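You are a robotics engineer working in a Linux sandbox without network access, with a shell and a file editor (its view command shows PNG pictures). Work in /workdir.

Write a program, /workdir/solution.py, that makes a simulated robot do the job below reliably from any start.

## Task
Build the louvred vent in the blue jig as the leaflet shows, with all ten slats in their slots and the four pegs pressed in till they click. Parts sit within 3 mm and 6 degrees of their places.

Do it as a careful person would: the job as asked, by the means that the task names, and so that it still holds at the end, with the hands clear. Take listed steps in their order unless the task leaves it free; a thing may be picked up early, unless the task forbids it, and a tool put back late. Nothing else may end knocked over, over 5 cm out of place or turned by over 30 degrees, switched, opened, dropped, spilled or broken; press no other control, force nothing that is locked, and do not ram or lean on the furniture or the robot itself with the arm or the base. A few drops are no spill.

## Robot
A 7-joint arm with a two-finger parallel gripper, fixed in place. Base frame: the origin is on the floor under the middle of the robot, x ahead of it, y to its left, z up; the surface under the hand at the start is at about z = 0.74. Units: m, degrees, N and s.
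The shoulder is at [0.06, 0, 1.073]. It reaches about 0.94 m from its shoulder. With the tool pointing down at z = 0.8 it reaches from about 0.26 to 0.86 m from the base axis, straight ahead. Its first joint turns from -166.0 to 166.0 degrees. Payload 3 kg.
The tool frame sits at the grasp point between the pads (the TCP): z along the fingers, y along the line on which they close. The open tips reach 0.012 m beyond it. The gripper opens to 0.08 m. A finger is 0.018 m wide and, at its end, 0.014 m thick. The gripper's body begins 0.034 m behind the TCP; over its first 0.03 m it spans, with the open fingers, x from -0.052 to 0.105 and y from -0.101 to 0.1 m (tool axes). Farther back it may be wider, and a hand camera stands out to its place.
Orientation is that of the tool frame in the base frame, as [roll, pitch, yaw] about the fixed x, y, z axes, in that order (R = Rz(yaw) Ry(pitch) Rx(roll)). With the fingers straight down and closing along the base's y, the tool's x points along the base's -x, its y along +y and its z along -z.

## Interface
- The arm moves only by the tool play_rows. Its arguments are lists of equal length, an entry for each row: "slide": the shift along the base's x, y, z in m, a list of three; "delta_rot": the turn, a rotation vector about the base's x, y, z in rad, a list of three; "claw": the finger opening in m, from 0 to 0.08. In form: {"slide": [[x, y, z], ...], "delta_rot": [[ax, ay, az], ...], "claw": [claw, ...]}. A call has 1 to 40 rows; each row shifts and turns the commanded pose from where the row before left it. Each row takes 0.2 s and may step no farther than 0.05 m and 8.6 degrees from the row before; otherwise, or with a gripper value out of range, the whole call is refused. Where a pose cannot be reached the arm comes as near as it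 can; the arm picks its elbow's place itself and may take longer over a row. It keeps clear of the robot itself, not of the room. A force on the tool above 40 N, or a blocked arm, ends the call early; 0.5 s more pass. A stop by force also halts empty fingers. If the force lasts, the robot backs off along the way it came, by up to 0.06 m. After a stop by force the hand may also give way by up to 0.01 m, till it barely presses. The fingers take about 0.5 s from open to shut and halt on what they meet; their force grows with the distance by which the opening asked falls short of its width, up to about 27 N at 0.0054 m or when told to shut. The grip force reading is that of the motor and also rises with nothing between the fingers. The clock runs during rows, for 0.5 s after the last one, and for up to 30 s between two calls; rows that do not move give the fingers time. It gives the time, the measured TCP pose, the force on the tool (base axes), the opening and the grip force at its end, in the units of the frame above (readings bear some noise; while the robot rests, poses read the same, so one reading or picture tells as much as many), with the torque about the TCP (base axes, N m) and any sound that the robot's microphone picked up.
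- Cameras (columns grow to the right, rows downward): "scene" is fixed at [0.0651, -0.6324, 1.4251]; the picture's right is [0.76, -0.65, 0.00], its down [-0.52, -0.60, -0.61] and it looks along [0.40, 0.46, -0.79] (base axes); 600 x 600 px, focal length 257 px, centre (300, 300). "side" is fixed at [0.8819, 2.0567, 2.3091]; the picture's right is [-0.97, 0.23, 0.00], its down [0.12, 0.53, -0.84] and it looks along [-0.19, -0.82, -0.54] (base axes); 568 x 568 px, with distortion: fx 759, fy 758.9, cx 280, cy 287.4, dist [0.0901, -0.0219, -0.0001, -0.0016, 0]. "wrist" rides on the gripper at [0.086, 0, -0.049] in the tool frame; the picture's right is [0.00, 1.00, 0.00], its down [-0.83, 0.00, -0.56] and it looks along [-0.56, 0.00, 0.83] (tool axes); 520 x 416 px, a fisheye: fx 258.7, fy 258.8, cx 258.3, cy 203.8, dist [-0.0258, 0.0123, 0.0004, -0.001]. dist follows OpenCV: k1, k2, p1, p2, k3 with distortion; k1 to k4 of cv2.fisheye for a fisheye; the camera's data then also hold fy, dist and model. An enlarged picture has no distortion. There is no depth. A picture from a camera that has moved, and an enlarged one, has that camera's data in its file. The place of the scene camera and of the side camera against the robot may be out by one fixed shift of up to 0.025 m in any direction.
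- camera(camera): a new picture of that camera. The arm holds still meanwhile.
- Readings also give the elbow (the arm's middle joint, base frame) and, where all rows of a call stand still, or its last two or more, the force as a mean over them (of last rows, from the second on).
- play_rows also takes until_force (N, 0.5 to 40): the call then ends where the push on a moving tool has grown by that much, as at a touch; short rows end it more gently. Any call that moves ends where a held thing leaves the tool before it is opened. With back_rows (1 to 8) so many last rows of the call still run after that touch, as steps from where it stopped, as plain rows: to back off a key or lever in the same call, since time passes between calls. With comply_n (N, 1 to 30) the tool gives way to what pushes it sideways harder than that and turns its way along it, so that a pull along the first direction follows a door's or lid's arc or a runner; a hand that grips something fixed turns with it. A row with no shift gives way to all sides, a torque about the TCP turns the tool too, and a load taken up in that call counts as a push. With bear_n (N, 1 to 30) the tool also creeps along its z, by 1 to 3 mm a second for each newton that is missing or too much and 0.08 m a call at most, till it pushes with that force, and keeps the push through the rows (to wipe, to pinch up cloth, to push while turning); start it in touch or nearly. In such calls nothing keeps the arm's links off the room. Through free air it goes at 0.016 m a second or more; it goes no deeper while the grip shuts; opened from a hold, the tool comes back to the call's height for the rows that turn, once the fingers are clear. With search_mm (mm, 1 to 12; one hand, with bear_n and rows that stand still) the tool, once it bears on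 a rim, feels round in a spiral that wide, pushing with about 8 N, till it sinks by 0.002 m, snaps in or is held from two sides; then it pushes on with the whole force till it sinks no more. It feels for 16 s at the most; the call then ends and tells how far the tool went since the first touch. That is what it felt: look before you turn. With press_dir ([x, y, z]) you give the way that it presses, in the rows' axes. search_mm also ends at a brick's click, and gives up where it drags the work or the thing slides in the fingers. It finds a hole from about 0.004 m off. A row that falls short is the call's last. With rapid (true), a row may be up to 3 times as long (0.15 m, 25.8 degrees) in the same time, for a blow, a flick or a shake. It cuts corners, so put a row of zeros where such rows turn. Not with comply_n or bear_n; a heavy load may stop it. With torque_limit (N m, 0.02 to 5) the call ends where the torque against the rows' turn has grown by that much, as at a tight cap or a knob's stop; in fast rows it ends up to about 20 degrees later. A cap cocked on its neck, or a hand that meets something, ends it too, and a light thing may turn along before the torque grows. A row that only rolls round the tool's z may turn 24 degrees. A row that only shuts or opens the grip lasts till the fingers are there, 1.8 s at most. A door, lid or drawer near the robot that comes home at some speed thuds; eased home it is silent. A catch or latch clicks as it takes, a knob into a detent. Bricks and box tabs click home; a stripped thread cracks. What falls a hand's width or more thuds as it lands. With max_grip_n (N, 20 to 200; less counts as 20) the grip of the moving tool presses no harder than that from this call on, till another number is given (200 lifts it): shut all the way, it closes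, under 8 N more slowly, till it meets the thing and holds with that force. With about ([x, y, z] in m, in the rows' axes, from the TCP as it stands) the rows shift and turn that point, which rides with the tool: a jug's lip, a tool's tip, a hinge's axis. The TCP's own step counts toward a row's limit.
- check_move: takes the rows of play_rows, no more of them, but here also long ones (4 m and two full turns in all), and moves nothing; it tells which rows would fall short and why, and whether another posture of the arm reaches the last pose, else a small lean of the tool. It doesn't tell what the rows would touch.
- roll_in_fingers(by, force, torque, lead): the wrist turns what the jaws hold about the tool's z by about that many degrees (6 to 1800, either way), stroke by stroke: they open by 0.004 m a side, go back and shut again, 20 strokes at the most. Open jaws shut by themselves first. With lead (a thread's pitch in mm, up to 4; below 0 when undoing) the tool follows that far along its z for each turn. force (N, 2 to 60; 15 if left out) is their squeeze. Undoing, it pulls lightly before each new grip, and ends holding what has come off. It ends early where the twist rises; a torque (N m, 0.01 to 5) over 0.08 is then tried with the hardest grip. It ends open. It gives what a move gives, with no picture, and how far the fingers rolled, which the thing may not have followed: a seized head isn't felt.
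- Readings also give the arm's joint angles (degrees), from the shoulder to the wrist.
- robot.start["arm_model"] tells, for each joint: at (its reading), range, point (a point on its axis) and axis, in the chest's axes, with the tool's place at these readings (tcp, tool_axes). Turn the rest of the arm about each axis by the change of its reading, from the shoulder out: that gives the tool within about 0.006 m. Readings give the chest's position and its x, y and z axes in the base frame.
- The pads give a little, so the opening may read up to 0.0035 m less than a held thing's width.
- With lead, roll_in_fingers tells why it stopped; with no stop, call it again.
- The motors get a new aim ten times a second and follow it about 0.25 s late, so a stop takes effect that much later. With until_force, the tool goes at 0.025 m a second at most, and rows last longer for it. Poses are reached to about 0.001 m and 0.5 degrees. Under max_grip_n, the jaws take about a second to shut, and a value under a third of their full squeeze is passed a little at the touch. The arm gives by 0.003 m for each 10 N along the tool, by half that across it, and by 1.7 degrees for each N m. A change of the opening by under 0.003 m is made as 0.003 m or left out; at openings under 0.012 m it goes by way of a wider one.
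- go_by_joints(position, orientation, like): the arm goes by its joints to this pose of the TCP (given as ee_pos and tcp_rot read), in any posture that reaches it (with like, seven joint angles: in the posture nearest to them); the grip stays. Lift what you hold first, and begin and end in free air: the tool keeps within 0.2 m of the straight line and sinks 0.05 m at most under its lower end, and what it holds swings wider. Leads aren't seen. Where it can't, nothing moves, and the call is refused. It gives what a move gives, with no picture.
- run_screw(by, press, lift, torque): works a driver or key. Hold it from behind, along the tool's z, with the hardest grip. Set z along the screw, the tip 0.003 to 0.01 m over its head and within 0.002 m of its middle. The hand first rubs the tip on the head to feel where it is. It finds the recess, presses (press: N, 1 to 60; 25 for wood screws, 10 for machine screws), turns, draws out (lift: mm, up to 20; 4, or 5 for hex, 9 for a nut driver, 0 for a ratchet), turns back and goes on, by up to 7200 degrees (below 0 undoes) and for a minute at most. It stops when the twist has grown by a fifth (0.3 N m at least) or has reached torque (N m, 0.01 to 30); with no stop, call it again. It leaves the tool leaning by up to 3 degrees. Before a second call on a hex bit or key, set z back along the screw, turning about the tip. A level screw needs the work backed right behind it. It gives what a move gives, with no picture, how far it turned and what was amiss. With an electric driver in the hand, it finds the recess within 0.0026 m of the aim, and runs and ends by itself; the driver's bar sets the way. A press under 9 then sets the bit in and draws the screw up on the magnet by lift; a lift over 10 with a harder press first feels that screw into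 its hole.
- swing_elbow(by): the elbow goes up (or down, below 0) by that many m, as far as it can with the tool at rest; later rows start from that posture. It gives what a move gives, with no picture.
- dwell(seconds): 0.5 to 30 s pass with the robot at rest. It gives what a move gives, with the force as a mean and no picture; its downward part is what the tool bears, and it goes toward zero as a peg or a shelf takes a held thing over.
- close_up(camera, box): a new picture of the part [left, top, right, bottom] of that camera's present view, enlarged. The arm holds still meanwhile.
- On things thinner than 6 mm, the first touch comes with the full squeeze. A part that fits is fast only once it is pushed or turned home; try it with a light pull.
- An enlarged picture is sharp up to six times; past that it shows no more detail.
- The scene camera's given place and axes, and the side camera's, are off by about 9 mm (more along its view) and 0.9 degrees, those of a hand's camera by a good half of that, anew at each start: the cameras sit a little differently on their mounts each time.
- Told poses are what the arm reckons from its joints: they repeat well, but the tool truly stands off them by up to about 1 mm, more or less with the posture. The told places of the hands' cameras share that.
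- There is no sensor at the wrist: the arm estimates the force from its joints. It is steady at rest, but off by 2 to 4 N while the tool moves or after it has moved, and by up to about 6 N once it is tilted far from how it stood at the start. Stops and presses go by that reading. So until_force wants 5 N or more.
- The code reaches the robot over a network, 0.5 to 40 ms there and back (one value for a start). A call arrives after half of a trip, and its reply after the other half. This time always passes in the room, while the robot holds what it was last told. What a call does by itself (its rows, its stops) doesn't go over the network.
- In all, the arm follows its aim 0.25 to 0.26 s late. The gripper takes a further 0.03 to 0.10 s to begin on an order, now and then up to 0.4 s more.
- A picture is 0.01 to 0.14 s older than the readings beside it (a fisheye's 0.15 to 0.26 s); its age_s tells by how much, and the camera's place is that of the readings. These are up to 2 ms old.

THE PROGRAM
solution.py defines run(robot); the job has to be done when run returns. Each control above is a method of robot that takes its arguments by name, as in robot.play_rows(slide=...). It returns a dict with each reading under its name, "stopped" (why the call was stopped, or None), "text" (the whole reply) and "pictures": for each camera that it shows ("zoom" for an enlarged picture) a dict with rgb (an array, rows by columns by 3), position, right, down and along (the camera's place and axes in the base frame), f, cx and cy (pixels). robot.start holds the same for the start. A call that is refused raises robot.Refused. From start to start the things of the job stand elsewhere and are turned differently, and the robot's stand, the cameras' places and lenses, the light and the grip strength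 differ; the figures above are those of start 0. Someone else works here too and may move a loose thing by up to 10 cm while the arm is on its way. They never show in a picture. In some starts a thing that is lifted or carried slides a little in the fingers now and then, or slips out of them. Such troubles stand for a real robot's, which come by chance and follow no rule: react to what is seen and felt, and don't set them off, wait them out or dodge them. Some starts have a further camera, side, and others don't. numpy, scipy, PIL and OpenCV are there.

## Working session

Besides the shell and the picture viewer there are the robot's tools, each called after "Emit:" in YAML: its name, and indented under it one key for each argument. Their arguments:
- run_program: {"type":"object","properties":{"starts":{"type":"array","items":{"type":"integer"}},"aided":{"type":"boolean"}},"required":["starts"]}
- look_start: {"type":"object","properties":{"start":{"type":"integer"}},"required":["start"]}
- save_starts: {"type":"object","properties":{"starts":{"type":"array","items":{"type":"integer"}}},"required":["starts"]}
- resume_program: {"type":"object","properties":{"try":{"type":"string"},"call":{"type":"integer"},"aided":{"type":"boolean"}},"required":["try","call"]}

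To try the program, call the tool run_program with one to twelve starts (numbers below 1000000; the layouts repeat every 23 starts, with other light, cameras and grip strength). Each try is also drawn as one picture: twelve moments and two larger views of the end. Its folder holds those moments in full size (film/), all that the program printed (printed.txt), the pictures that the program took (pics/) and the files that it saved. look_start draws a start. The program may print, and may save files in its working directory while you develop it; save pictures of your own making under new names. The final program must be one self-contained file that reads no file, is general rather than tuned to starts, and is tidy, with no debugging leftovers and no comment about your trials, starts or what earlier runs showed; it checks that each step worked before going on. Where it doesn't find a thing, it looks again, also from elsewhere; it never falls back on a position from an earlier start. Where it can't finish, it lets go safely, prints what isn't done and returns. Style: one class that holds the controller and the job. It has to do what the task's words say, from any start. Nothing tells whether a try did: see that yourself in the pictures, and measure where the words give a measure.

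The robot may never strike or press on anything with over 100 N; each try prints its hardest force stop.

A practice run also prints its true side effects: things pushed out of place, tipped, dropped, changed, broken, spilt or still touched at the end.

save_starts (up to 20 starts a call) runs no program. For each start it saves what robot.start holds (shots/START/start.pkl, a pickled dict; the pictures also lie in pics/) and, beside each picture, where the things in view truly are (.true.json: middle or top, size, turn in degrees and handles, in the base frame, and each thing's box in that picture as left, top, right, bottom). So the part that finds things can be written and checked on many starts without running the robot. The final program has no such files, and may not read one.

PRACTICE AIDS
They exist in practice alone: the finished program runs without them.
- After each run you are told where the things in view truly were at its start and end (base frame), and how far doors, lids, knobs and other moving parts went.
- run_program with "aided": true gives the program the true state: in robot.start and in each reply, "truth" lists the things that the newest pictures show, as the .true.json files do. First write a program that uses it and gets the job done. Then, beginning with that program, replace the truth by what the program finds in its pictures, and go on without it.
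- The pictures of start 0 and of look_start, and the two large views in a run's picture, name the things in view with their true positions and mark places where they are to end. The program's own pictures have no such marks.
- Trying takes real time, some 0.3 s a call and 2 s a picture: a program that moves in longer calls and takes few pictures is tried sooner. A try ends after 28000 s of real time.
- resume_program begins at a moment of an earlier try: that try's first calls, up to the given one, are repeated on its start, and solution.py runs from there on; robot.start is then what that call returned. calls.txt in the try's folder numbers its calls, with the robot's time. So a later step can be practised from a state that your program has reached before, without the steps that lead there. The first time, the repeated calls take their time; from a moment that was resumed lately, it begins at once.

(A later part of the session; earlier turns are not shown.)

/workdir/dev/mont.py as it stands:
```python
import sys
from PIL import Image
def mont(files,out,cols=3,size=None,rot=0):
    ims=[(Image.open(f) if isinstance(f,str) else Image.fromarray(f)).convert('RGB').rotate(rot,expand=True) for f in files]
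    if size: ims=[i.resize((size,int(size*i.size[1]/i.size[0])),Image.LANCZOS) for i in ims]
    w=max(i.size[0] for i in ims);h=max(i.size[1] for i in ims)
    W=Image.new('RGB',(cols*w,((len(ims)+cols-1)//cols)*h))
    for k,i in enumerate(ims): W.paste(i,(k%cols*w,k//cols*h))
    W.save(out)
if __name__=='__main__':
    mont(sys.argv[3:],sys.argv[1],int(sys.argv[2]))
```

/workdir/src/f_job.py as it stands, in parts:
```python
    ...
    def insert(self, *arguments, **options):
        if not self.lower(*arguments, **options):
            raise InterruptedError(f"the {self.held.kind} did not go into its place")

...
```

Emit:
run_program:
  starts: [20,21,22,110,111,115,117,118,119,120,121,122]
  aided: false

```text
start 20: the program ran to its end; ended at 1580 s after 832 calls; force stops 0; side effects: none; picture: runs/060_start20/film.png
truly, at the start (base frame, m): near louvre stile middle [0.341, 0.438, 0.76], turned -137.0 degrees; dovetailed rail middle [0.239, 0.593, 0.76], turned 50.0 degrees; cover strip middle [0.399, 0.128, 0.746], turned 135.0 degrees; louvre slat middle [0.116, 0.421, 0.77], turned 0.0 degrees; louvre slat middle [0.143, 0.439, 0.77], turned 0.0 degrees; louvre slat middle [0.17, 0.458, 0.77], turned 0.0 degrees; louvre slat middle [0.198, 0.477, 0.77], turned 0.0 degrees; louvre slat middle [0.225, 0.495, 0.77], turned 0.0 degrees; far louvre stile middle [0.744, 0.062, 0.76], turned 45.0 degrees; dovetailed rail middle [0.883, -0.068, 0.76], turned 48.0 degrees; cover strip middle [0.661, 0.356, 0.746], turned -42.0 degrees; louvre slat middle [0.712, -0.189, 0.77], turned 0.0 degrees; louvre slat middle [0.73, -0.161, 0.77], turned 0.0 degrees; louvre slat middle [0.747, -0.133, 0.77], turned 0.0 degrees; louvre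 slat middle [0.765, -0.105, 0.77], turned 0.0 degrees; louvre slat middle [0.782, -0.077, 0.77], turned 0.0 degrees
truly, at the end (base frame, m): near louvre stile middle [0.477, 0.18, 0.769], turned -45.0 degrees; dovetailed rail middle [0.415, 0.356, 0.769], turned -45.0 degrees; cover strip middle [0.478, 0.181, 0.795], turned -45.0 degrees; louvre slat middle [0.623, 0.148, 0.769], turned 135.0 degrees; louvre slat middle [0.504, 0.267, 0.769], turned 135.0 degrees; louvre slat middle [0.484, 0.286, 0.769], turned 135.0 degrees; louvre slat middle [0.464, 0.306, 0.769], turned 135.0 degrees; louvre slat middle [0.444, 0.326, 0.769], turned 135.0 degrees; far louvre stile middle [0.591, 0.294, 0.769], turned -45.0 degrees; dovetailed rail middle [0.653, 0.119, 0.769], turned -45.0 degrees; cover strip middle [0.591, 0.294, 0.795], turned -45.0 degrees; louvre slat middle [0.603, 0.168, 0.769], turned 135.0 degrees; louvre slat middle [0.584, 0.188, 0.769], turned 135.0 degrees; louvre slat middle [0.563, 0.207, 0.769], turned 135.0 degrees; louvre slat middle [0.543, 0.227, 0.769], turned 135.0 degrees; louvre slat middle [0.524, 0.247, 0.769], turned 135.0 degrees
Setback: the rail is not where it was expected.
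Setback: the peg slipped out of the fingers.
The vent is built.

start 21: the program ran to its end; ended at 1613 s after 872 calls; force stops 0; side effects: none; picture: runs/060_start21/film.png
truly, at the start (base frame, m): near louvre stile middle [0.356, 0.488, 0.76], turned -131.0 degrees; dovetailed rail middle [0.257, 0.59, 0.76], turned 44.0 degrees; cover strip middle [0.397, 0.148, 0.746], turned 143.0 degrees; louvre slat middle [0.102, 0.441, 0.77], turned -137.0 degrees; louvre slat middle [0.125, 0.465, 0.77], turned -137.0 degrees; louvre slat middle [0.149, 0.488, 0.77], turned -135.0 degrees; louvre slat middle [0.172, 0.511, 0.77], turned -137.0 degrees; louvre slat middle [0.195, 0.535, 0.77], turned -137.0 degrees; far louvre stile middle [0.735, 0.149, 0.76], turned 43.0 degrees; dovetailed rail middle [0.856, -0.011, 0.76], turned 43.0 degrees; cover strip middle [0.593, 0.38, 0.746], turned -48.0 degrees; louvre slat middle [0.664, -0.105, 0.77], turned 0.0 degrees; louvre slat middle [0.691, -0.086, 0.77], turned 0.0 degrees; louvre slat middle [0.718, -0.067, 0.77], turned 0.0 degrees; louvre slat middle [0.745, -0.048, 0.77], turned 0.0 degrees; louvre slat middle [0.772, -0.029, 0.77], turned 0.0 degrees
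truly, at the end (base frame, m): near louvre stile middle [0.442, 0.215, 0.769], turned -45.0 degrees; dovetailed rail middle [0.38, 0.391, 0.769], turned -45.0 degrees; cover strip middle [0.443, 0.216, 0.795], turned 135.0 degrees; louvre slat middle [0.588, 0.184, 0.769], turned 135.0 degrees; louvre slat middle [0.469, 0.303, 0.769], turned 135.0 degrees; louvre slat middle [0.45, 0.322, 0.769], turned 135.0 degrees; louvre slat middle [0.43, 0.342, 0.769], turned 135.0 degrees; louvre slat middle [0.41, 0.362, 0.769], turned 135.0 degrees; far louvre stile middle [0.555, 0.329, 0.769], turned -45.0 degrees; dovetailed rail middle [0.618, 0.154, 0.769], turned -45.0 degrees; cover strip middle [0.556, 0.329, 0.795], turned -45.0 degrees; louvre slat middle [0.568, 0.204, 0.769], turned 135.0 degrees; louvre slat middle [0.548, 0.223, 0.769], turned 135.0 degrees; louvre slat middle [0.509, 0.263, 0.769], turned 135.0 degrees; louvre slat middle [0.489, 0.282, 0.769], turned 135.0 degrees; louvre slat middle [0.528, 0.243, 0.769], turned 135.0 degrees
Setback: the rail is not where it was expected.
Setback: the strip slipped out of the fingers.
Setback: the strip slipped out of the fingers.
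The vent is built.

start 22: the program ran to its end; ended at 1482 s after 836 calls; force stops 0; side effects: none; picture: runs/060_start22/film.png
truly, at the start (base frame, m): near louvre stile middle [0.49, 0.194, 0.76], turned -179.0 degrees; dovetailed rail middle [0.535, 0.368, 0.76], turned 1.0 degrees; cover strip middle [0.351, -0.067, 0.746], turned -92.0 degrees; louvre slat middle [0.314, 0.338, 0.77], turned -176.0 degrees; louvre slat middle [0.347, 0.335, 0.77], turned -175.0 degrees; louvre slat middle [0.38, 0.333, 0.77], turned 145.0 degrees; louvre slat middle [0.413, 0.33, 0.77], turned -178.0 degrees; louvre slat middle [0.446, 0.327, 0.77], turned -175.0 degrees; far louvre stile middle [0.548, -0.3, 0.76], turned -180.0 degrees; dovetailed rail middle [0.551, -0.46, 0.76], turned -6.0 degrees; cover strip middle [0.647, -0.053, 0.746], turned -87.0 degrees; louvre slat middle [0.326, -0.455, 0.77], turned 0.0 degrees; louvre slat middle [0.359, -0.449, 0.77], turned 0.0 degrees; louvre slat middle [0.391, -0.444, 0.77], turned 0.0 degrees; louvre slat middle [0.423, -0.438, 0.77], turned 0.0 degrees; louvre slat middle [0.456, -0.432, 0.77], turned 0.0 degrees
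truly, at the end (base frame, m): near louvre stile middle [0.415, -0.059, 0.769], turned -90.0 degrees; dovetailed rail middle [0.495, 0.109, 0.769], turned -90.0 degrees; cover strip middle [0.415, -0.059, 0.795], turned -90.0 degrees; louvre slat middle [0.495, -0.185, 0.769], turned 90.0 degrees; louvre slat middle [0.495, -0.157, 0.769], turned 90.0 degrees; louvre slat middle [0.495, 0.011, 0.769], turned 90.0 degrees; louvre slat middle [0.495, 0.039, 0.769], turned 90.0 degrees; louvre slat middle [0.495, 0.067, 0.769], turned 90.0 degrees; far louvre stile middle [0.575, -0.059, 0.769], turned -90.0 degrees; dovetailed rail middle [0.495, -0.227, 0.769], turned -90.0 degrees; cover strip middle [0.576, -0.06, 0.795], turned -90.0 degrees; louvre slat middle [0.494, -0.129, 0.769], turned 90.0 degrees; louvre slat middle [0.495, -0.101, 0.769], turned 90.0 degrees; louvre slat middle [0.495, -0.073, 0.769], turned 90.0 degrees; louvre slat middle [0.496, -0.045, 0.769], turned 90.0 degrees; louvre slat middle [0.495, -0.017, 0.769], turned 90.0 degrees
The vent is built.

start 110: the program ran to its end; ended at 1287 s after 731 calls; force stops 0; side effects: none; picture: runs/060_start110/film.png
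truly, at the start (base frame, m): near louvre stile middle [0.494, 0.04, 0.76], turned 178.0 degrees; dovetailed rail middle [0.482, 0.227, 0.76], turned 0.0 degrees; cover strip middle [0.267, -0.275, 0.746], turned -93.0 degrees; louvre slat middle [0.287, 0.185, 0.77], turned 90.0 degrees; louvre slat middle [0.32, 0.185, 0.77], turned 90.0 degrees; louvre slat middle [0.353, 0.184, 0.77], turned 0.0 degrees; louvre slat middle [0.386, 0.184, 0.77], turned 90.0 degrees; louvre slat middle [0.419, 0.184, 0.77], turned 90.0 degrees; far louvre stile middle [0.544, -0.474, 0.76], turned -180.0 degrees; dovetailed rail middle [0.483, -0.64, 0.76], turned -1.0 degrees; cover strip middle [0.596, -0.216, 0.746], turned -88.0 degrees; louvre slat middle [0.289, -0.638, 0.77], turned 180.0 degrees; louvre slat middle [0.322, -0.642, 0.77], turned 180.0 degrees; louvre slat middle [0.355, -0.646, 0.77], turned 180.0 degrees; louvre slat middle [0.387, -0.65, 0.77], turned 180.0 degrees; louvre slat middle [0.42, -0.654, 0.77], turned 180.0 degrees
truly, at the end (base frame, m): near louvre stile middle [0.365, -0.21, 0.769], turned -90.0 degrees; dovetailed rail middle [0.445, -0.042, 0.769], turned -90.0 degrees; cover strip middle [0.365, -0.21, 0.795], turned -90.0 degrees; louvre slat middle [0.445, -0.196, 0.769], turned 90.0 degrees; louvre slat middle [0.445, -0.168, 0.769], turned 90.0 degrees; louvre slat middle [0.445, -0.14, 0.769], turned 90.0 degrees; louvre slat middle [0.446, -0.112, 0.769], turned 90.0 degrees; louvre slat middle [0.445, -0.084, 0.769], turned 90.0 degrees; far louvre stile middle [0.525, -0.211, 0.769], turned -90.0 degrees; dovetailed rail middle [0.445, -0.378, 0.769], turned -90.0 degrees; cover strip middle [0.526, -0.211, 0.795], turned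 90.0 degrees; louvre slat middle [0.446, -0.336, 0.769], turned 90.0 degrees; louvre slat middle [0.445, -0.308, 0.769], turned 90.0 degrees; louvre slat middle [0.445, -0.28, 0.769], turned 90.0 degrees; louvre slat middle [0.445, -0.224, 0.769], turned 90.0 degrees; louvre slat middle [0.446, -0.252, 0.769], turned 90.0 degrees
The vent is built.

start 111: the program ran to its end; ended at 1429 s after 812 calls; force stops 0; side effects: none; picture: runs/060_start111/film.png
truly, at the start (base frame, m): near louvre stile middle [0.488, 0.093, 0.76], turned -178.0 degrees; dovetailed rail middle [0.584, 0.298, 0.76], turned 87.0 degrees; cover strip middle [0.303, -0.254, 0.746], turned -91.0 degrees; louvre slat middle [0.28, 0.232, 0.77], turned 178.0 degrees; louvre slat middle [0.313, 0.233, 0.77], turned 178.0 degrees; louvre slat middle [0.346, 0.234, 0.77], turned 180.0 degrees; louvre slat middle [0.379, 0.235, 0.77], turned 179.0 degrees; louvre slat middle [0.412, 0.236, 0.77], turned 179.0 degrees; far louvre stile middle [0.589, -0.425, 0.76], turned 2.0 degrees; dovetailed rail middle [0.498, -0.572, 0.76], turned -2.0 degrees; cover strip middle [0.649, -0.155, 0.746], turned -81.0 degrees; louvre slat middle [0.277, -0.587, 0.77], turned 180.0 degrees; louvre slat middle [0.31, -0.589, 0.77], turned 180.0 degrees; louvre slat middle [0.343, -0.591, 0.77], turned 180.0 degrees; louvre slat middle [0.376, -0.592, 0.77], turned 180.0 degrees; louvre slat middle [0.409, -0.594, 0.77], turned 180.0 degrees
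truly, at the end (base frame, m): near louvre stile middle [0.365, -0.159, 0.769], turned -90.0 degrees; dovetailed rail middle [0.446, 0.009, 0.769], turned 90.0 degrees; cover strip middle [0.365, -0.159, 0.795], turned 90.0 degrees; louvre slat middle [0.446, -0.145, 0.769], turned 90.0 degrees; louvre slat middle [0.446, -0.117, 0.769], turned 90.0 degrees; louvre slat middle [0.446, -0.089, 0.769], turned 90.0 degrees; louvre slat middle [0.446, -0.061, 0.769], turned 90.0 degrees; louvre slat middle [0.446, -0.033, 0.769], turned 90.0 degrees; far louvre stile middle [0.525, -0.159, 0.769], turned -90.0 degrees; dovetailed rail middle [0.445, -0.327, 0.769], turned 90.0 degrees; cover strip middle [0.526, -0.16, 0.795], turned -90.0 degrees; louvre slat middle [0.445, -0.285, 0.769], turned 90.0 degrees; louvre slat middle [0.445, -0.257, 0.769], turned 90.0 degrees; louvre slat middle [0.445, -0.229, 0.769], turned 90.0 degrees; louvre slat middle [0.445, -0.201, 0.769], turned 90.0 degrees; louvre slat middle [0.445, -0.173, 0.769], turned 90.0 degrees
The vent is built.

start 115: the program ran to its end; ended at 1733 s after 941 calls; force stops 0; side effects: none; picture: runs/060_start115/film.png
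truly, at the start (base frame, m): near louvre stile middle [0.467, 0.048, 0.76], turned 177.0 degrees; dovetailed rail middle [0.508, 0.239, 0.76], turned 1.0 degrees; cover strip middle [0.297, -0.226, 0.746], turned -92.0 degrees; louvre slat middle [0.293, 0.237, 0.77], turned 148.0 degrees; louvre slat middle [0.323, 0.223, 0.77], turned 148.0 degrees; louvre slat middle [0.353, 0.209, 0.77], turned 148.0 degrees; louvre slat middle [0.383, 0.195, 0.77], turned 148.0 degrees; louvre slat middle [0.413, 0.181, 0.77], turned 148.0 degrees; far louvre stile middle [0.55, -0.461, 0.76], turned -2.0 degrees; dovetailed rail middle [0.486, -0.599, 0.76], turned -5.0 degrees; cover strip middle [0.614, -0.212, 0.746], turned 87.0 degrees; louvre slat middle [0.287, -0.632, 0.77], turned 0.0 degrees; louvre slat middle [0.32, -0.631, 0.77], turned 0.0 degrees; louvre slat middle [0.352, -0.629, 0.77], turned 0.0 degrees; louvre slat middle [0.385, -0.628, 0.77], turned 0.0 degrees; louvre slat middle [0.418, -0.626, 0.77], turned 0.0 degrees
truly, at the end (base frame, m): near louvre stile middle [0.365, -0.209, 0.769], turned -90.0 degrees; dovetailed rail middle [0.445, -0.042, 0.769], turned -90.0 degrees; cover strip middle [0.365, -0.21, 0.795], turned -90.0 degrees; louvre slat middle [0.445, -0.335, 0.769], turned 90.0 degrees; louvre slat middle [0.444, -0.167, 0.769], turned 90.0 degrees; louvre slat middle [0.444, -0.139, 0.769], turned 90.0 degrees; louvre slat middle [0.444, -0.111, 0.769], turned 90.0 degrees; louvre slat middle [0.444, -0.083, 0.769], turned 90.0 degrees; far louvre stile middle [0.525, -0.209, 0.769], turned -90.0 degrees; dovetailed rail middle [0.445, -0.377, 0.769], turned 90.0 degrees; cover strip middle [0.524, -0.209, 0.795], turned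 -90.0 degrees; louvre slat middle [0.444, -0.307, 0.769], turned 90.0 degrees; louvre slat middle [0.444, -0.279, 0.769], turned 90.0 degrees; louvre slat middle [0.445, -0.251, 0.769], turned 90.0 degrees; louvre slat middle [0.445, -0.223, 0.769], turned 90.0 degrees; louvre slat middle [0.444, -0.195, 0.769], turned 90.0 degrees
Setback: the rail slipped out of the fingers.
Setback: the peg slipped out of the fingers.
The vent is built.

start 117: the program ran to its end; ended at 1371 s after 739 calls; force stops 1, the hardest at 42 N; side effects: none; picture: runs/060_start117/film.png
truly, at the start (base frame, m): near louvre stile middle [0.501, 0.186, 0.76], turned 0.0 degrees; dovetailed rail middle [0.651, 0.382, 0.76], turned -96.0 degrees; cover strip middle [0.34, -0.046, 0.746], turned -89.0 degrees; louvre slat middle [0.355, 0.322, 0.77], turned 180.0 degrees; louvre slat middle [0.387, 0.329, 0.77], turned 180.0 degrees; louvre slat middle [0.419, 0.337, 0.77], turned 180.0 degrees; louvre slat middle [0.451, 0.345, 0.77], turned 180.0 degrees; louvre slat middle [0.483, 0.353, 0.77], turned 180.0 degrees; far louvre stile middle [0.52, -0.382, 0.76], turned 0.0 degrees; dovetailed rail middle [0.638, -0.605, 0.76], turned -86.0 degrees; cover strip middle [0.74, -0.062, 0.746], turned 91.0 degrees; louvre slat middle [0.356, -0.509, 0.77], turned -145.0 degrees; louvre slat middle [0.389, -0.505, 0.77], turned -145.0 degrees; louvre slat middle [0.422, -0.501, 0.77], turned -145.0 degrees; louvre slat middle [0.454, -0.497, 0.77], turned -145.0 degrees; louvre slat middle [0.487, -0.492, 0.77], turned -145.0 degrees
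truly, at the end (base frame, m): near louvre stile middle [0.415, -0.111, 0.769], turned -90.0 degrees; dovetailed rail middle [0.496, 0.058, 0.769], turned 90.0 degrees; cover strip middle [0.416, -0.111, 0.795], turned -90.0 degrees; louvre slat middle [0.496, -0.04, 0.769], turned 90.0 degrees; louvre slat middle [0.495, -0.012, 0.769], turned 90.0 degrees; louvre slat middle [0.496, 0.016, 0.769], turned 90.0 degrees; louvre slat middle [0.496, -0.208, 0.769], turned 90.0 degrees; louvre slat middle [0.495, -0.236, 0.769], turned 90.0 degrees; far louvre stile middle [0.575, -0.109, 0.769], turned -90.0 degrees; dovetailed rail middle [0.496, -0.278, 0.769], turned 90.0 degrees; cover strip middle [0.576, -0.109, 0.795], turned 90.0 degrees; louvre slat middle [0.496, -0.18, 0.769], turned 90.0 degrees; louvre slat middle [0.495, -0.152, 0.769], turned 90.0 degrees; louvre slat middle [0.495, -0.124, 0.769], turned 90.0 degrees; louvre slat middle [0.496, -0.096, 0.769], turned 90.0 degrees; louvre slat middle [0.495, -0.068, 0.769], turned 90.0 degrees
The vent is built.

start 118: the program ran to its end; ended at 1434 s after 785 calls; force stops 0; side effects: none; picture: runs/060_start118/film.png
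truly, at the start (base frame, m): near louvre stile middle [0.332, 0.466, 0.76], turned 45.0 degrees; dovetailed rail middle [0.231, 0.614, 0.76], turned 49.0 degrees; cover strip middle [0.373, 0.168, 0.746], turned -38.0 degrees; louvre slat middle [0.094, 0.467, 0.77], turned -137.0 degrees; louvre slat middle [0.118, 0.489, 0.77], turned -137.0 degrees; louvre slat middle [0.142, 0.512, 0.77], turned -135.0 degrees; louvre slat middle [0.166, 0.535, 0.77], turned -138.0 degrees; louvre slat middle [0.19, 0.558, 0.77], turned -137.0 degrees; far louvre stile middle [0.834, 0.286, 0.76], turned -46.0 degrees; dovetailed rail middle [0.854, -0.007, 0.76], turned 49.0 degrees; cover strip middle [0.611, 0.385, 0.746], turned -44.0 degrees; louvre slat middle [0.666, -0.103, 0.77], turned -135.0 degrees; louvre slat middle [0.694, -0.084, 0.77], turned -135.0 degrees; louvre slat middle [0.721, -0.065, 0.77], turned -135.0 degrees; louvre slat middle [0.748, -0.046, 0.77], turned -135.0 degrees; louvre slat middle [0.775, -0.028, 0.77], turned -135.0 degrees
truly, at the end (base frame, m): near louvre stile middle [0.442, 0.215, 0.769], turned -45.0 degrees; dovetailed rail middle [0.38, 0.391, 0.769], turned -45.0 degrees; cover strip middle [0.443, 0.215, 0.795], turned -45.0 degrees; louvre slat middle [0.588, 0.183, 0.769], turned 135.0 degrees; louvre slat middle [0.469, 0.302, 0.769], turned 135.0 degrees; louvre slat middle [0.449, 0.322, 0.769], turned 135.0 degrees; louvre slat middle [0.429, 0.341, 0.769], turned 135.0 degrees; louvre slat middle [0.41, 0.362, 0.769], turned 135.0 degrees; far louvre stile middle [0.555, 0.329, 0.769], turned -45.0 degrees; dovetailed rail middle [0.618, 0.154, 0.769], turned -45.0 degrees; cover strip middle [0.555, 0.329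, 0.795], turned -45.0 degrees; louvre slat middle [0.568, 0.203, 0.769], turned 135.0 degrees; louvre slat middle [0.549, 0.223, 0.769], turned 135.0 degrees; louvre slat middle [0.508, 0.262, 0.769], turned 135.0 degrees; louvre slat middle [0.488, 0.282, 0.769], turned 135.0 degrees; louvre slat middle [0.529, 0.243, 0.769], turned 135.0 degrees
Setback: the strip does not lie in its place.
The vent is built.

start 119: the program ran to its end; ended at 1906 s after 1110 calls; force stops 1, the hardest at 40 N; side effects: none; picture: runs/060_start119/film.png
truly, at the start (base frame, m): near louvre stile middle [0.47, 0.162, 0.76], turned 180.0 degrees; dovetailed rail middle [0.501, 0.332, 0.76], turned 6.0 degrees; cover strip middle [0.263, -0.091, 0.746], turned -91.0 degrees; louvre slat middle [0.27, 0.281, 0.77], turned 90.0 degrees; louvre slat middle [0.303, 0.279, 0.77], turned 90.0 degrees; louvre slat middle [0.336, 0.276, 0.77], turned 90.0 degrees; louvre slat middle [0.369, 0.274, 0.77], turned 90.0 degrees; louvre slat middle [0.402, 0.271, 0.77], turned 90.0 degrees; far louvre stile middle [0.435, -0.376, 0.76], turned 2.0 degrees; dovetailed rail middle [0.497, -0.605, 0.76], turned 168.0 degrees; cover strip middle [0.631, -0.123, 0.746], turned -93.0 degrees; louvre slat middle [0.287, -0.492, 0.77], turned -180.0 degrees; louvre slat middle [0.32, -0.491, 0.77], turned -180.0 degrees; louvre slat middle [0.353, -0.491, 0.77], turned -180.0 degrees; louvre slat middle [0.386, -0.49, 0.77], turned -180.0 degrees; louvre slat middle [0.419, -0.49, 0.77], turned -180.0 degrees
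truly, at the end (base frame, m): near louvre stile middle [0.365, -0.11, 0.769], turned -90.0 degrees; dovetailed rail middle [0.445, 0.058, 0.769], turned -90.0 degrees; cover strip middle [0.365, -0.11, 0.795], turned -90.0 degrees; louvre slat middle [0.445, -0.236, 0.769], turned 90.0 degrees; louvre slat middle [0.445, -0.068, 0.769], turned 90.0 degrees; louvre slat middle [0.445, -0.04, 0.769], turned 90.0 degrees; louvre slat middle [0.445, -0.012, 0.769], turned 90.0 degrees; louvre slat middle [0.445, 0.016, 0.769], turned 90.0 degrees; far louvre stile middle [0.525, -0.109, 0.769], turned -90.0 degrees; dovetailed rail middle [0.445, -0.278, 0.769], turned 90.0 degrees; cover strip middle [0.525, -0.109, 0.795], turned 90.0 degrees; louvre slat middle [0.445, -0.208, 0.769], turned 90.0 degrees; louvre slat middle [0.445, -0.18, 0.769], turned 90.0 degrees; louvre slat middle [0.445, -0.152, 0.769], turned 90.0 degrees; louvre slat middle [0.446, -0.124, 0.769], turned 90.0 degrees; louvre slat middle [0.445, -0.096, 0.769], turned 90.0 degrees
Setback: the rail slipped out of the fingers.
Setback: the rail did not go into its place.
Setback: the rail is not where it was expected.
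The vent is built.

start 120: the program ran to its end; ended at 1492 s after 764 calls; force stops 0; side effects: none; picture: runs/060_start120/film.png
truly, at the start (base frame, m): near louvre stile middle [0.487, 0.129, 0.76], turned -180.0 degrees; dovetailed rail middle [0.545, 0.255, 0.76], turned 0.0 degrees; cover strip middle [0.336, -0.139, 0.746], turned -91.0 degrees; louvre slat middle [0.33, 0.253, 0.77], turned 180.0 degrees; louvre slat middle [0.36, 0.267, 0.77], turned 180.0 degrees; louvre slat middle [0.39, 0.28, 0.77], turned 180.0 degrees; louvre slat middle [0.42, 0.293, 0.77], turned 180.0 degrees; louvre slat middle [0.451, 0.306, 0.77], turned 180.0 degrees; far louvre stile middle [0.52, -0.432, 0.76], turned 0.0 degrees; dovetailed rail middle [0.534, -0.582, 0.76], turned -3.0 degrees; cover strip middle [0.677, -0.111, 0.746], turned -85.0 degrees; louvre slat middle [0.33, -0.541, 0.77], turned 179.0 degrees; louvre slat middle [0.363, -0.54, 0.77], turned 179.0 degrees; louvre slat middle [0.396, -0.54, 0.77], turned 179.0 degrees; louvre slat middle [0.429, -0.54, 0.77], turned 179.0 degrees; louvre slat middle [0.462, -0.539, 0.77], turned 179.0 degrees
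truly, at the end (base frame, m): near louvre stile middle [0.415, -0.159, 0.769], turned -90.0 degrees; dovetailed rail middle [0.496, 0.008, 0.769], turned 90.0 degrees; cover strip middle [0.416, -0.16, 0.795], turned -90.0 degrees; louvre slat middle [0.495, -0.061, 0.769], turned 90.0 degrees; louvre slat middle [0.496, -0.033, 0.769], turned 90.0 degrees; louvre slat middle [0.495, -0.089, 0.769], turned 90.0 degrees; louvre slat middle [0.495, -0.257, 0.769], turned 90.0 degrees; louvre slat middle [0.495, -0.285, 0.769], turned 90.0 degrees; far louvre stile middle [0.575, -0.16, 0.769], turned -90.0 degrees; dovetailed rail middle [0.496, -0.328, 0.769], turned -90.0 degrees; cover strip middle [0.576, -0.16, 0.795], turned 90.0 degrees; louvre slat middle [0.495, -0.229, 0.769], turned 90.0 degrees; louvre slat middle [0.495, -0.201, 0.769], turned 90.0 degrees; louvre slat middle [0.495, -0.173, 0.769], turned 90.0 degrees; louvre slat middle [0.496, -0.145, 0.769], turned 90.0 degrees; louvre slat middle [0.495, -0.117, 0.769], turned 90.0 degrees
Setback: the rail is not where it was expected.
The vent is built.

start 121: the program ran to its end; ended at 1470 s after 783 calls; force stops 0; side effects: none; picture: runs/060_start121/film.png
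truly, at the start (base frame, m): near louvre stile middle [0.52, 0.157, 0.76], turned -180.0 degrees; dovetailed rail middle [0.537, 0.329, 0.76], turned -13.0 degrees; cover strip middle [0.353, -0.12, 0.746], turned 90.0 degrees; louvre slat middle [0.317, 0.315, 0.77], turned 176.0 degrees; louvre slat middle [0.35, 0.319, 0.77], turned 176.0 degrees; louvre slat middle [0.382, 0.324, 0.77], turned 180.0 degrees; louvre slat middle [0.415, 0.328, 0.77], turned 176.0 degrees; louvre slat middle [0.448, 0.333, 0.77], turned 176.0 degrees; far louvre stile middle [0.556, -0.386, 0.76], turned -1.0 degrees; dovetailed rail middle [0.557, -0.558, 0.76], turned 1.0 degrees; cover strip middle [0.64, -0.118, 0.746], turned -88.0 degrees; louvre slat middle [0.348, -0.495, 0.77], turned 180.0 degrees; louvre slat middle [0.379, -0.507, 0.77], turned 180.0 degrees; louvre slat middle [0.409, -0.52, 0.77], turned 180.0 degrees; louvre slat middle [0.44, -0.532, 0.77], turned 180.0 degrees; louvre slat middle [0.47, -0.545, 0.77], turned 180.0 degrees
truly, at the end (base frame, m): near louvre stile middle [0.415, -0.109, 0.769], turned -90.0 degrees; dovetailed rail middle [0.495, 0.059, 0.769], turned 90.0 degrees; cover strip middle [0.415, -0.109, 0.795], turned 90.0 degrees; louvre slat middle [0.495, -0.235, 0.769], turned 90.0 degrees; louvre slat middle [0.496, -0.067, 0.769], turned 90.0 degrees; louvre slat middle [0.495, -0.039, 0.769], turned 90.0 degrees; louvre slat middle [0.494, -0.011, 0.769], turned 90.0 degrees; louvre slat middle [0.495, 0.017, 0.769], turned 90.0 degrees; far louvre stile middle [0.575, -0.109, 0.769], turned -90.0 degrees; dovetailed rail middle [0.495, -0.277, 0.769], turned 90.0 degrees; cover strip middle [0.576, -0.109, 0.795],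 turned -90.0 degrees; louvre slat middle [0.495, -0.095, 0.769], turned 90.0 degrees; louvre slat middle [0.495, -0.123, 0.769], turned 90.0 degrees; louvre slat middle [0.495, -0.151, 0.769], turned 90.0 degrees; louvre slat middle [0.496, -0.179, 0.769], turned 90.0 degrees; louvre slat middle [0.496, -0.207, 0.769], turned 90.0 degrees
Setback: the rail is not where it was expected.
The vent is built.

start 122: the program ran to its end; ended at 1398 s after 784 calls; force stops 0; side effects: none; picture: runs/060_start122/film.png
truly, at the start (base frame, m): near louvre stile middle [0.47, 0.162, 0.76], turned 180.0 degrees; dovetailed rail middle [0.657, 0.338, 0.76], turned -179.0 degrees; cover strip middle [0.287, -0.135, 0.746], turned -94.0 degrees; louvre slat middle [0.345, 0.354, 0.77], turned 90.0 degrees; louvre slat middle [0.374, 0.338, 0.77], turned 90.0 degrees; louvre slat middle [0.403, 0.321, 0.77], turned 90.0 degrees; louvre slat middle [0.431, 0.305, 0.77], turned 90.0 degrees; louvre slat middle [0.46, 0.289, 0.77], turned 90.0 degrees; far louvre stile middle [0.47, -0.382, 0.76], turned 0.0 degrees; dovetailed rail middle [0.553, -0.572, 0.76], turned -100.0 degrees; cover strip middle [0.657, -0.086, 0.746], turned -94.0 degrees; louvre slat middle [0.277, -0.497, 0.77], turned 0.0 degrees; louvre slat middle [0.309, -0.504, 0.77], turned 0.0 degrees; louvre slat middle [0.341, -0.51, 0.77], turned 0.0 degrees; louvre slat middle [0.374, -0.517, 0.77], turned 0.0 degrees; louvre slat middle [0.406, -0.523, 0.77], turned 0.0 degrees
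truly, at the end (base frame, m): near louvre stile middle [0.365, -0.11, 0.769], turned -90.0 degrees; dovetailed rail middle [0.445, 0.058, 0.769], turned -90.0 degrees; cover strip middle [0.365, -0.11, 0.795], turned -90.0 degrees; louvre slat middle [0.444, -0.235, 0.769], turned 90.0 degrees; louvre slat middle [0.445, -0.067, 0.769], turned 90.0 degrees; louvre slat middle [0.444, -0.039, 0.769], turned 90.0 degrees; louvre slat middle [0.444, -0.011, 0.769], turned 90.0 degrees; louvre slat middle [0.445, 0.017, 0.769], turned 90.0 degrees; far louvre stile middle [0.525, -0.11, 0.769], turned -90.0 degrees; dovetailed rail middle [0.445, -0.278, 0.769], turned -90.0 degrees; cover strip middle [0.525, -0.11, 0.795], turned 90.0 degrees; louvre slat middle [0.445, -0.207, 0.769], turned 90.0 degrees; louvre slat middle [0.445, -0.179, 0.769], turned 90.0 degrees; louvre slat middle [0.444, -0.123, 0.769], turned 90.0 degrees; louvre slat middle [0.445, -0.095, 0.769], turned 90.0 degrees; louvre slat middle [0.444, -0.151, 0.769], turned 90.0 degrees
Setback: the arm did not get where it was to go.
The vent is built.
```

```bash
cd /workdir && cp solution.py dev/valid_060.py; cat dev/ends.py; python3 dev/ends.py 060; ls runs/060_start20 runs/060_start20/film
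```

```text
import sys,glob,cv2,numpy as np
sys.path.insert(0,'/workdir/dev')
from mont import mont
ims=[]
for d in sorted(glob.glob(f'/workdir/runs/{sys.argv[1]}_start*'),key=lambda d:int(d.split('start')[1])):
    im=cv2.imread(d+'/film.png')[600:1000,700:1220,::-1].copy()
    cv2.putText(im,d.split('start')[1],(5,30),0,1,(255,255,255),2); ims.append(im)
mont(ims,'/tmp/a.png',4,440)
runs/060_start20:
calls.txt
film
film.png
pics
printed.txt
solution.py

runs/060_start20/film:
00_0s.png
01_39s.png
02_82s.png
03_181s.png
04_262s.png
05_372s.png
06_535s.png
07_743s.png
08_966s.png
09_1191s.png
10_1393s.png
11_1580s.png
```

View /tmp/a.png

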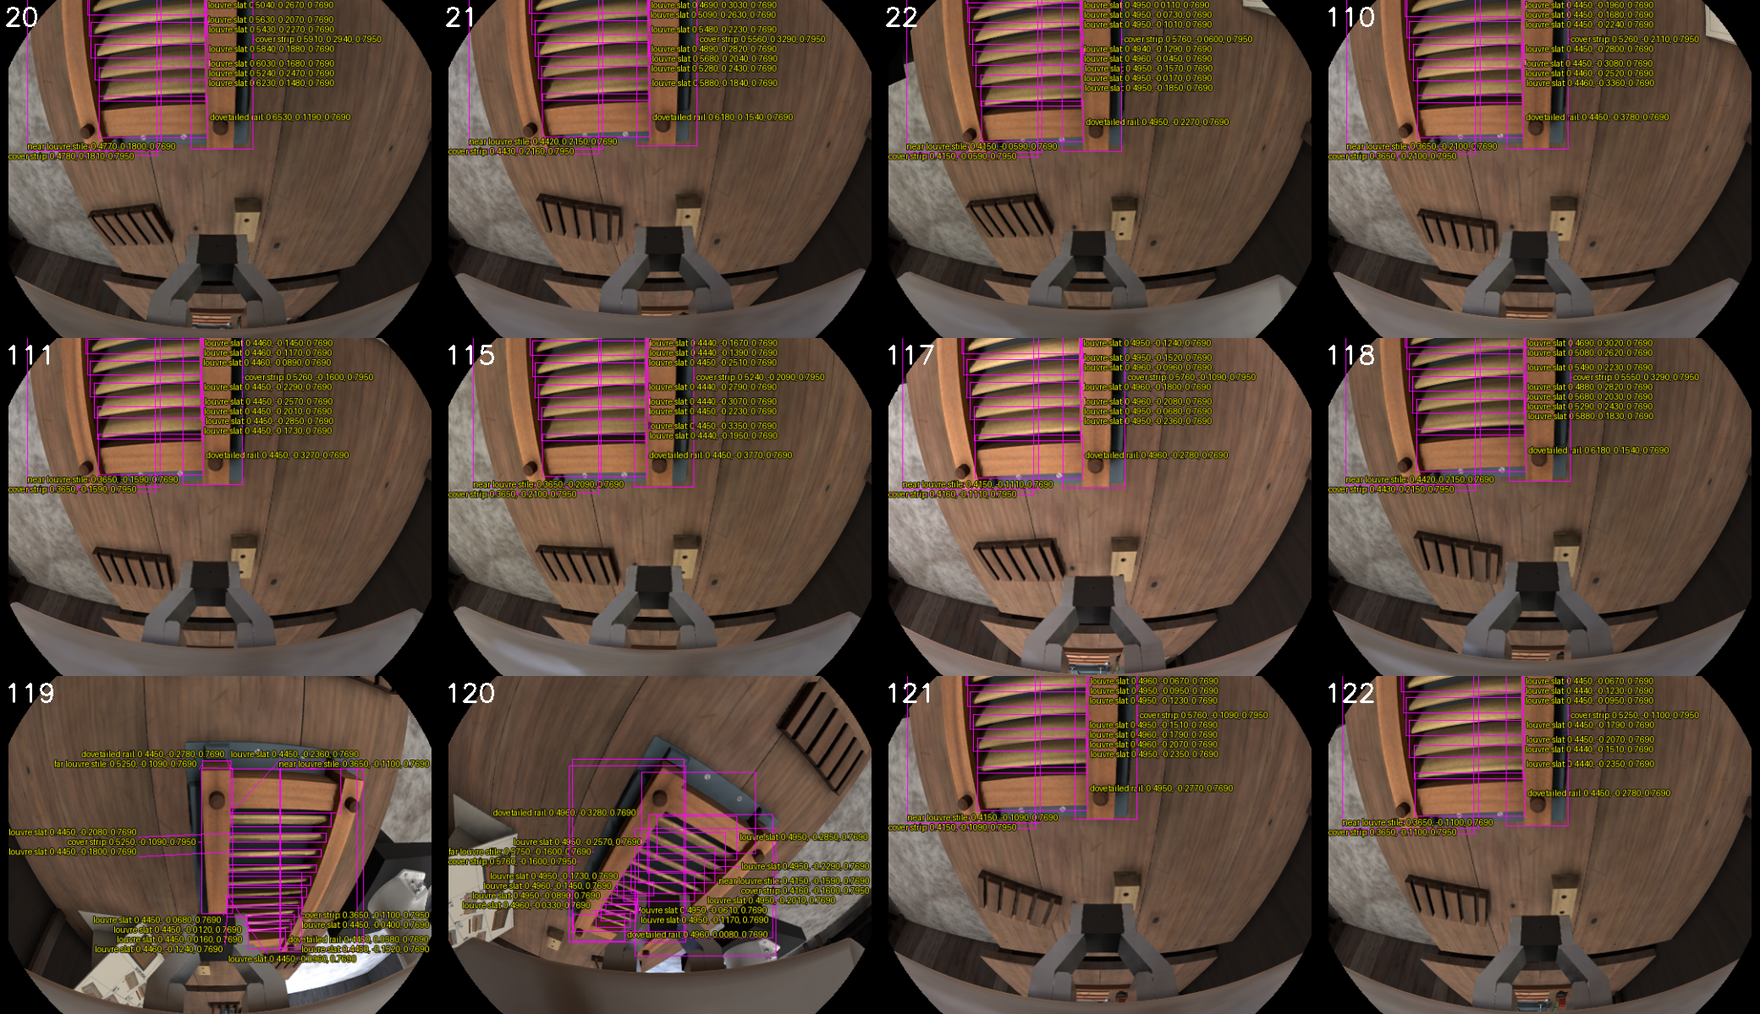

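```bash
cd /workdir && python3 - <<'E'
import sys,glob,cv2,numpy as np
sys.path.insert(0,'dev')
from mont import mont
ims=[]
for d in sorted(glob.glob('runs/060_start*'),key=lambda d:int(d.split('start')[1])):
    f=sorted(glob.glob(d+'/film/*.png'))[-1]
    im=cv2.imread(f)[...,::-1].copy(); print(im.shape,end=' ')
    cv2.putText(im,d.split('start')[1],(5,30),0,1,(255,255,255),2); ims.append(im)
mont(ims,'/tmp/a.png',4,440)
E
tail -4 runs/060_start20/calls.txt; head -3 runs/060_start20/printed.txt
```

```text
(400, 640, 3) (400, 640, 3) (400, 640, 3) (400, 640, 3) (400, 640, 3) (400, 640, 3) (400, 640, 3) (400, 640, 3) (400, 640, 3) (400, 640, 3) (400, 640, 3) (400, 640, 3) 829 1574.9 s play_rows
830 1577.0 s play_rows
831 1578.0 s play_rows
832 1580.1 s play_rows
Setback: the rail is not where it was expected.
Setback: the peg slipped out of the fingers.
The vent is built.
```

View /tmp/a.png

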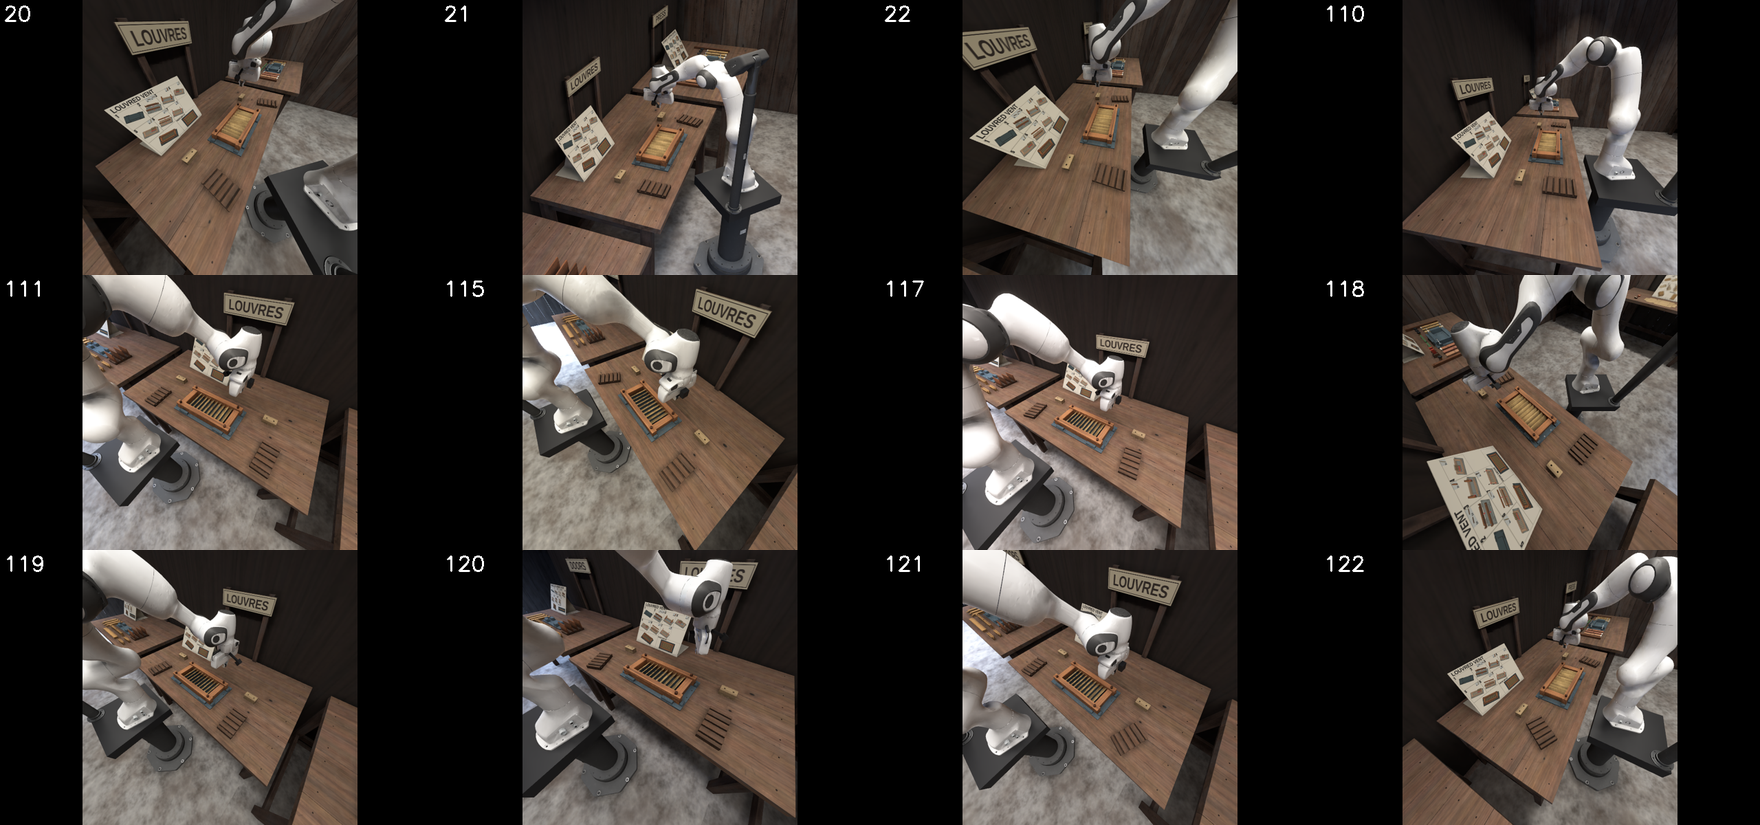

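```bash
cd /workdir && python3 - <<'E'
import sys,glob,cv2,numpy as np
sys.path.insert(0,'dev')
from mont import mont
C=[(234,126),(660,145),(1102,124),(1548,143),(210,406),(649,408),(1087,423),(1526,412),(202,683),(660,676),(1087,686),(1563,681)]
ims=[]
for i,d in enumerate(sorted(glob.glob('runs/060_start*'),key=lambda d:int(d.split('start')[1]))):
    im=cv2.imread(sorted(glob.glob(d+'/film/*.png'))[-1])[...,::-1]
    x,y=int((C[i][0]-440*(i%4))*640/440),int((C[i][1]-275*(i//4))*640/440)
    c=cv2.resize(im[y-50:y+50,x-60:x+60],None,fx=4,fy=4,interpolation=cv2.INTER_LANCZOS4).copy()
    cv2.putText(c,d.split('start')[1],(5,30),0,1,(255,255,255),2); ims.append(c)
mont(ims,'/tmp/a.png',4,440)
E
```

```text
(no output)
```

View /tmp/a.png

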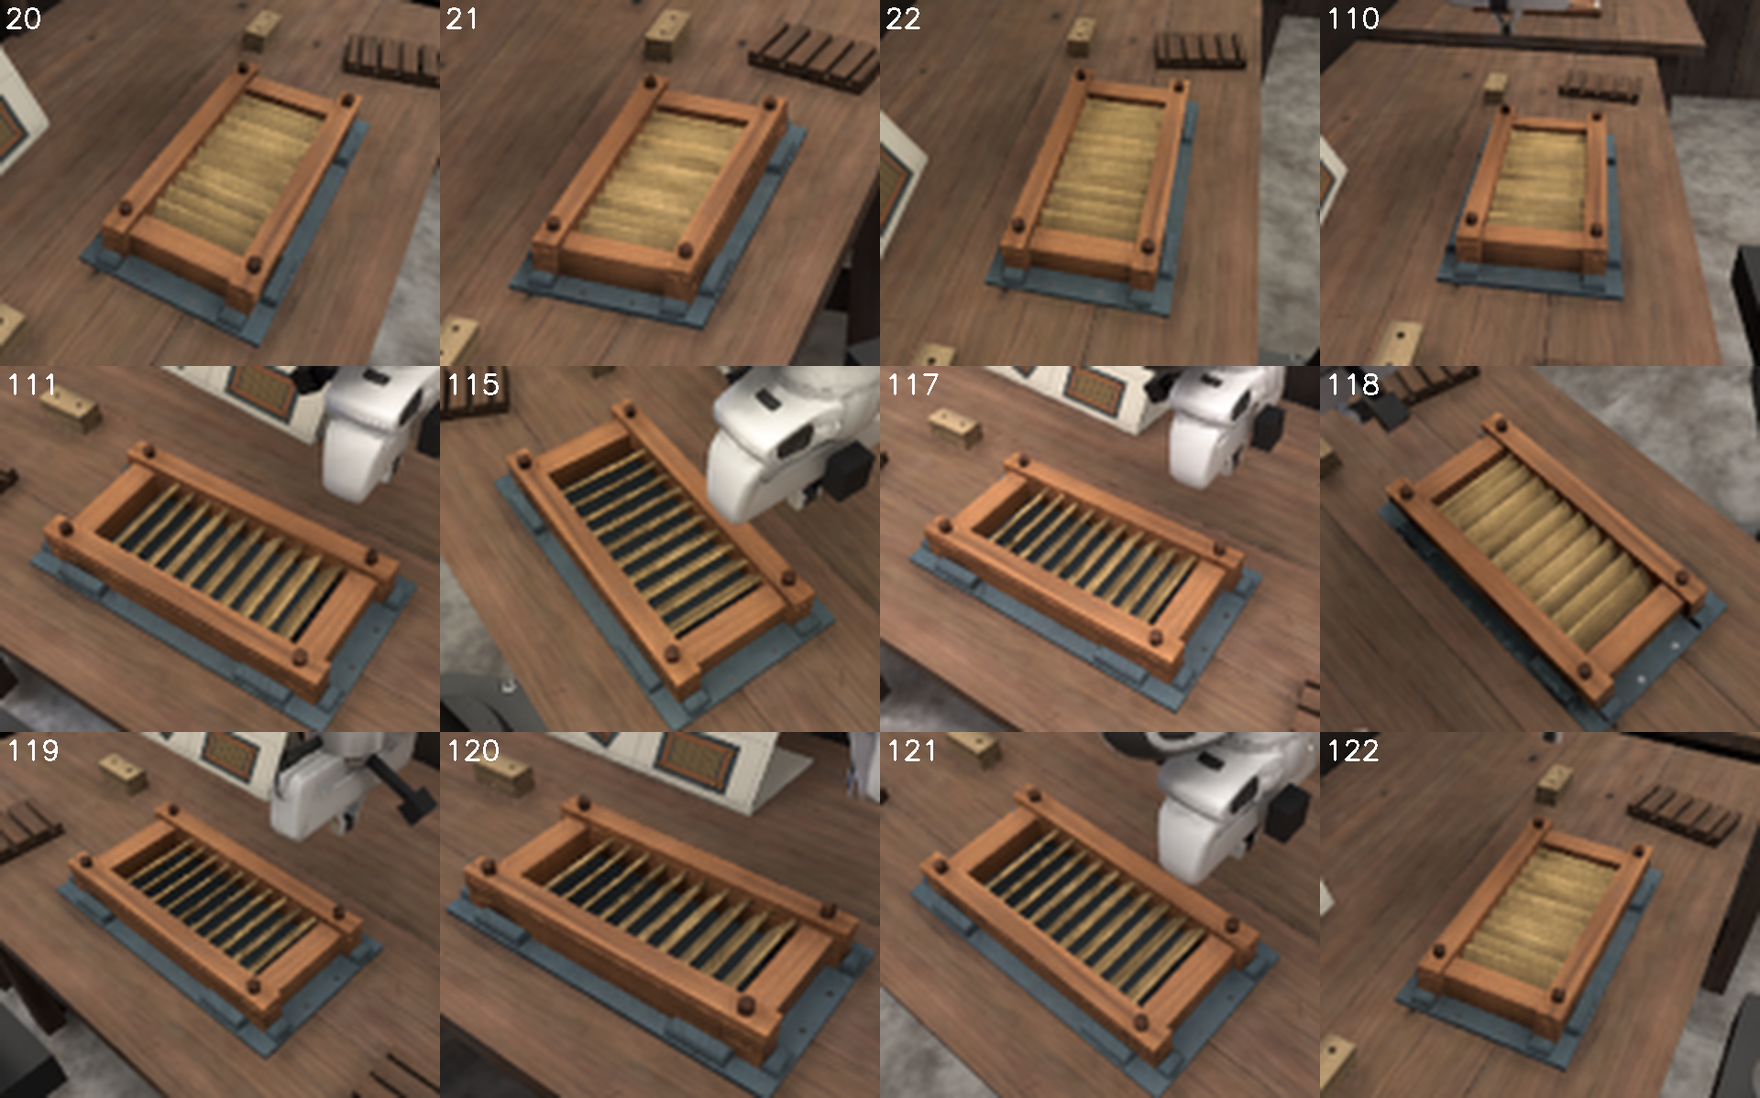

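```bash
cd /workdir && cmp solution.py runs/060_start20/solution.py && echo same-as-run; grep -nE "open\(|pickle|imread|imwrite|truth|note\(|checkpoint|TODO|^import|^from|^class " solution.py; echo; grep -n "print(" solution.py; echo; grep -nE '(#|""").*\b(trial|run [0-9]|start [0-9]|earlier run|debug|tuned|tried)' solution.py; grep -c "#" solution.py; sed -n 1,14p solution.py; cat runs/060_start*/printed.txt | sort | uniq -c; grep -l "slipped" runs/060_start*/printed.txt | wc -l
```

```text
same-as-run
8:from contextlib import suppress
9:from functools import cache
10:from itertools import product
11:from types import SimpleNamespace as Item
13:import cv2
14:import numpy as np
15:from scipy.optimize import least_squares
16:from scipy.spatial import ConvexHull
17:from scipy.spatial.transform import Rotation
781:class VentBuilder:

1924:                print(f"Setback: {setback}.")
1951:            print("The vent is built.")
1953:            print(f"Stopped, because {reason}. Not done: {', '.join(step[0] for step in steps[self.done:])}.")

35
"""Builds the louvred vent in the blue jig: stiles, rails, slats, cover strips, pegs.

Everything is found with the wrist camera, by fitting models of the parts to the edges in
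its pictures. Lengths are in mm and angles in degrees; a pose is a 4 x 4 matrix. The jig's
frame has its origin on the middle of the base plate, x along the stiles to the robot's
right and y away from the robot.
"""
from contextlib import suppress
from functools import cache
from itertools import product
from types import SimpleNamespace as Item

import cv2
import numpy as np
      1 Setback: the arm did not get where it was to go.
      2 Setback: the peg slipped out of the fingers.
      1 Setback: the rail did not go into its place.
      5 Setback: the rail is not where it was expected.
      2 Setback: the rail slipped out of the fingers.
      1 Setback: the strip does not lie in its place.
      2 Setback: the strip slipped out of the fingers.
     12 The vent is built.
4
```

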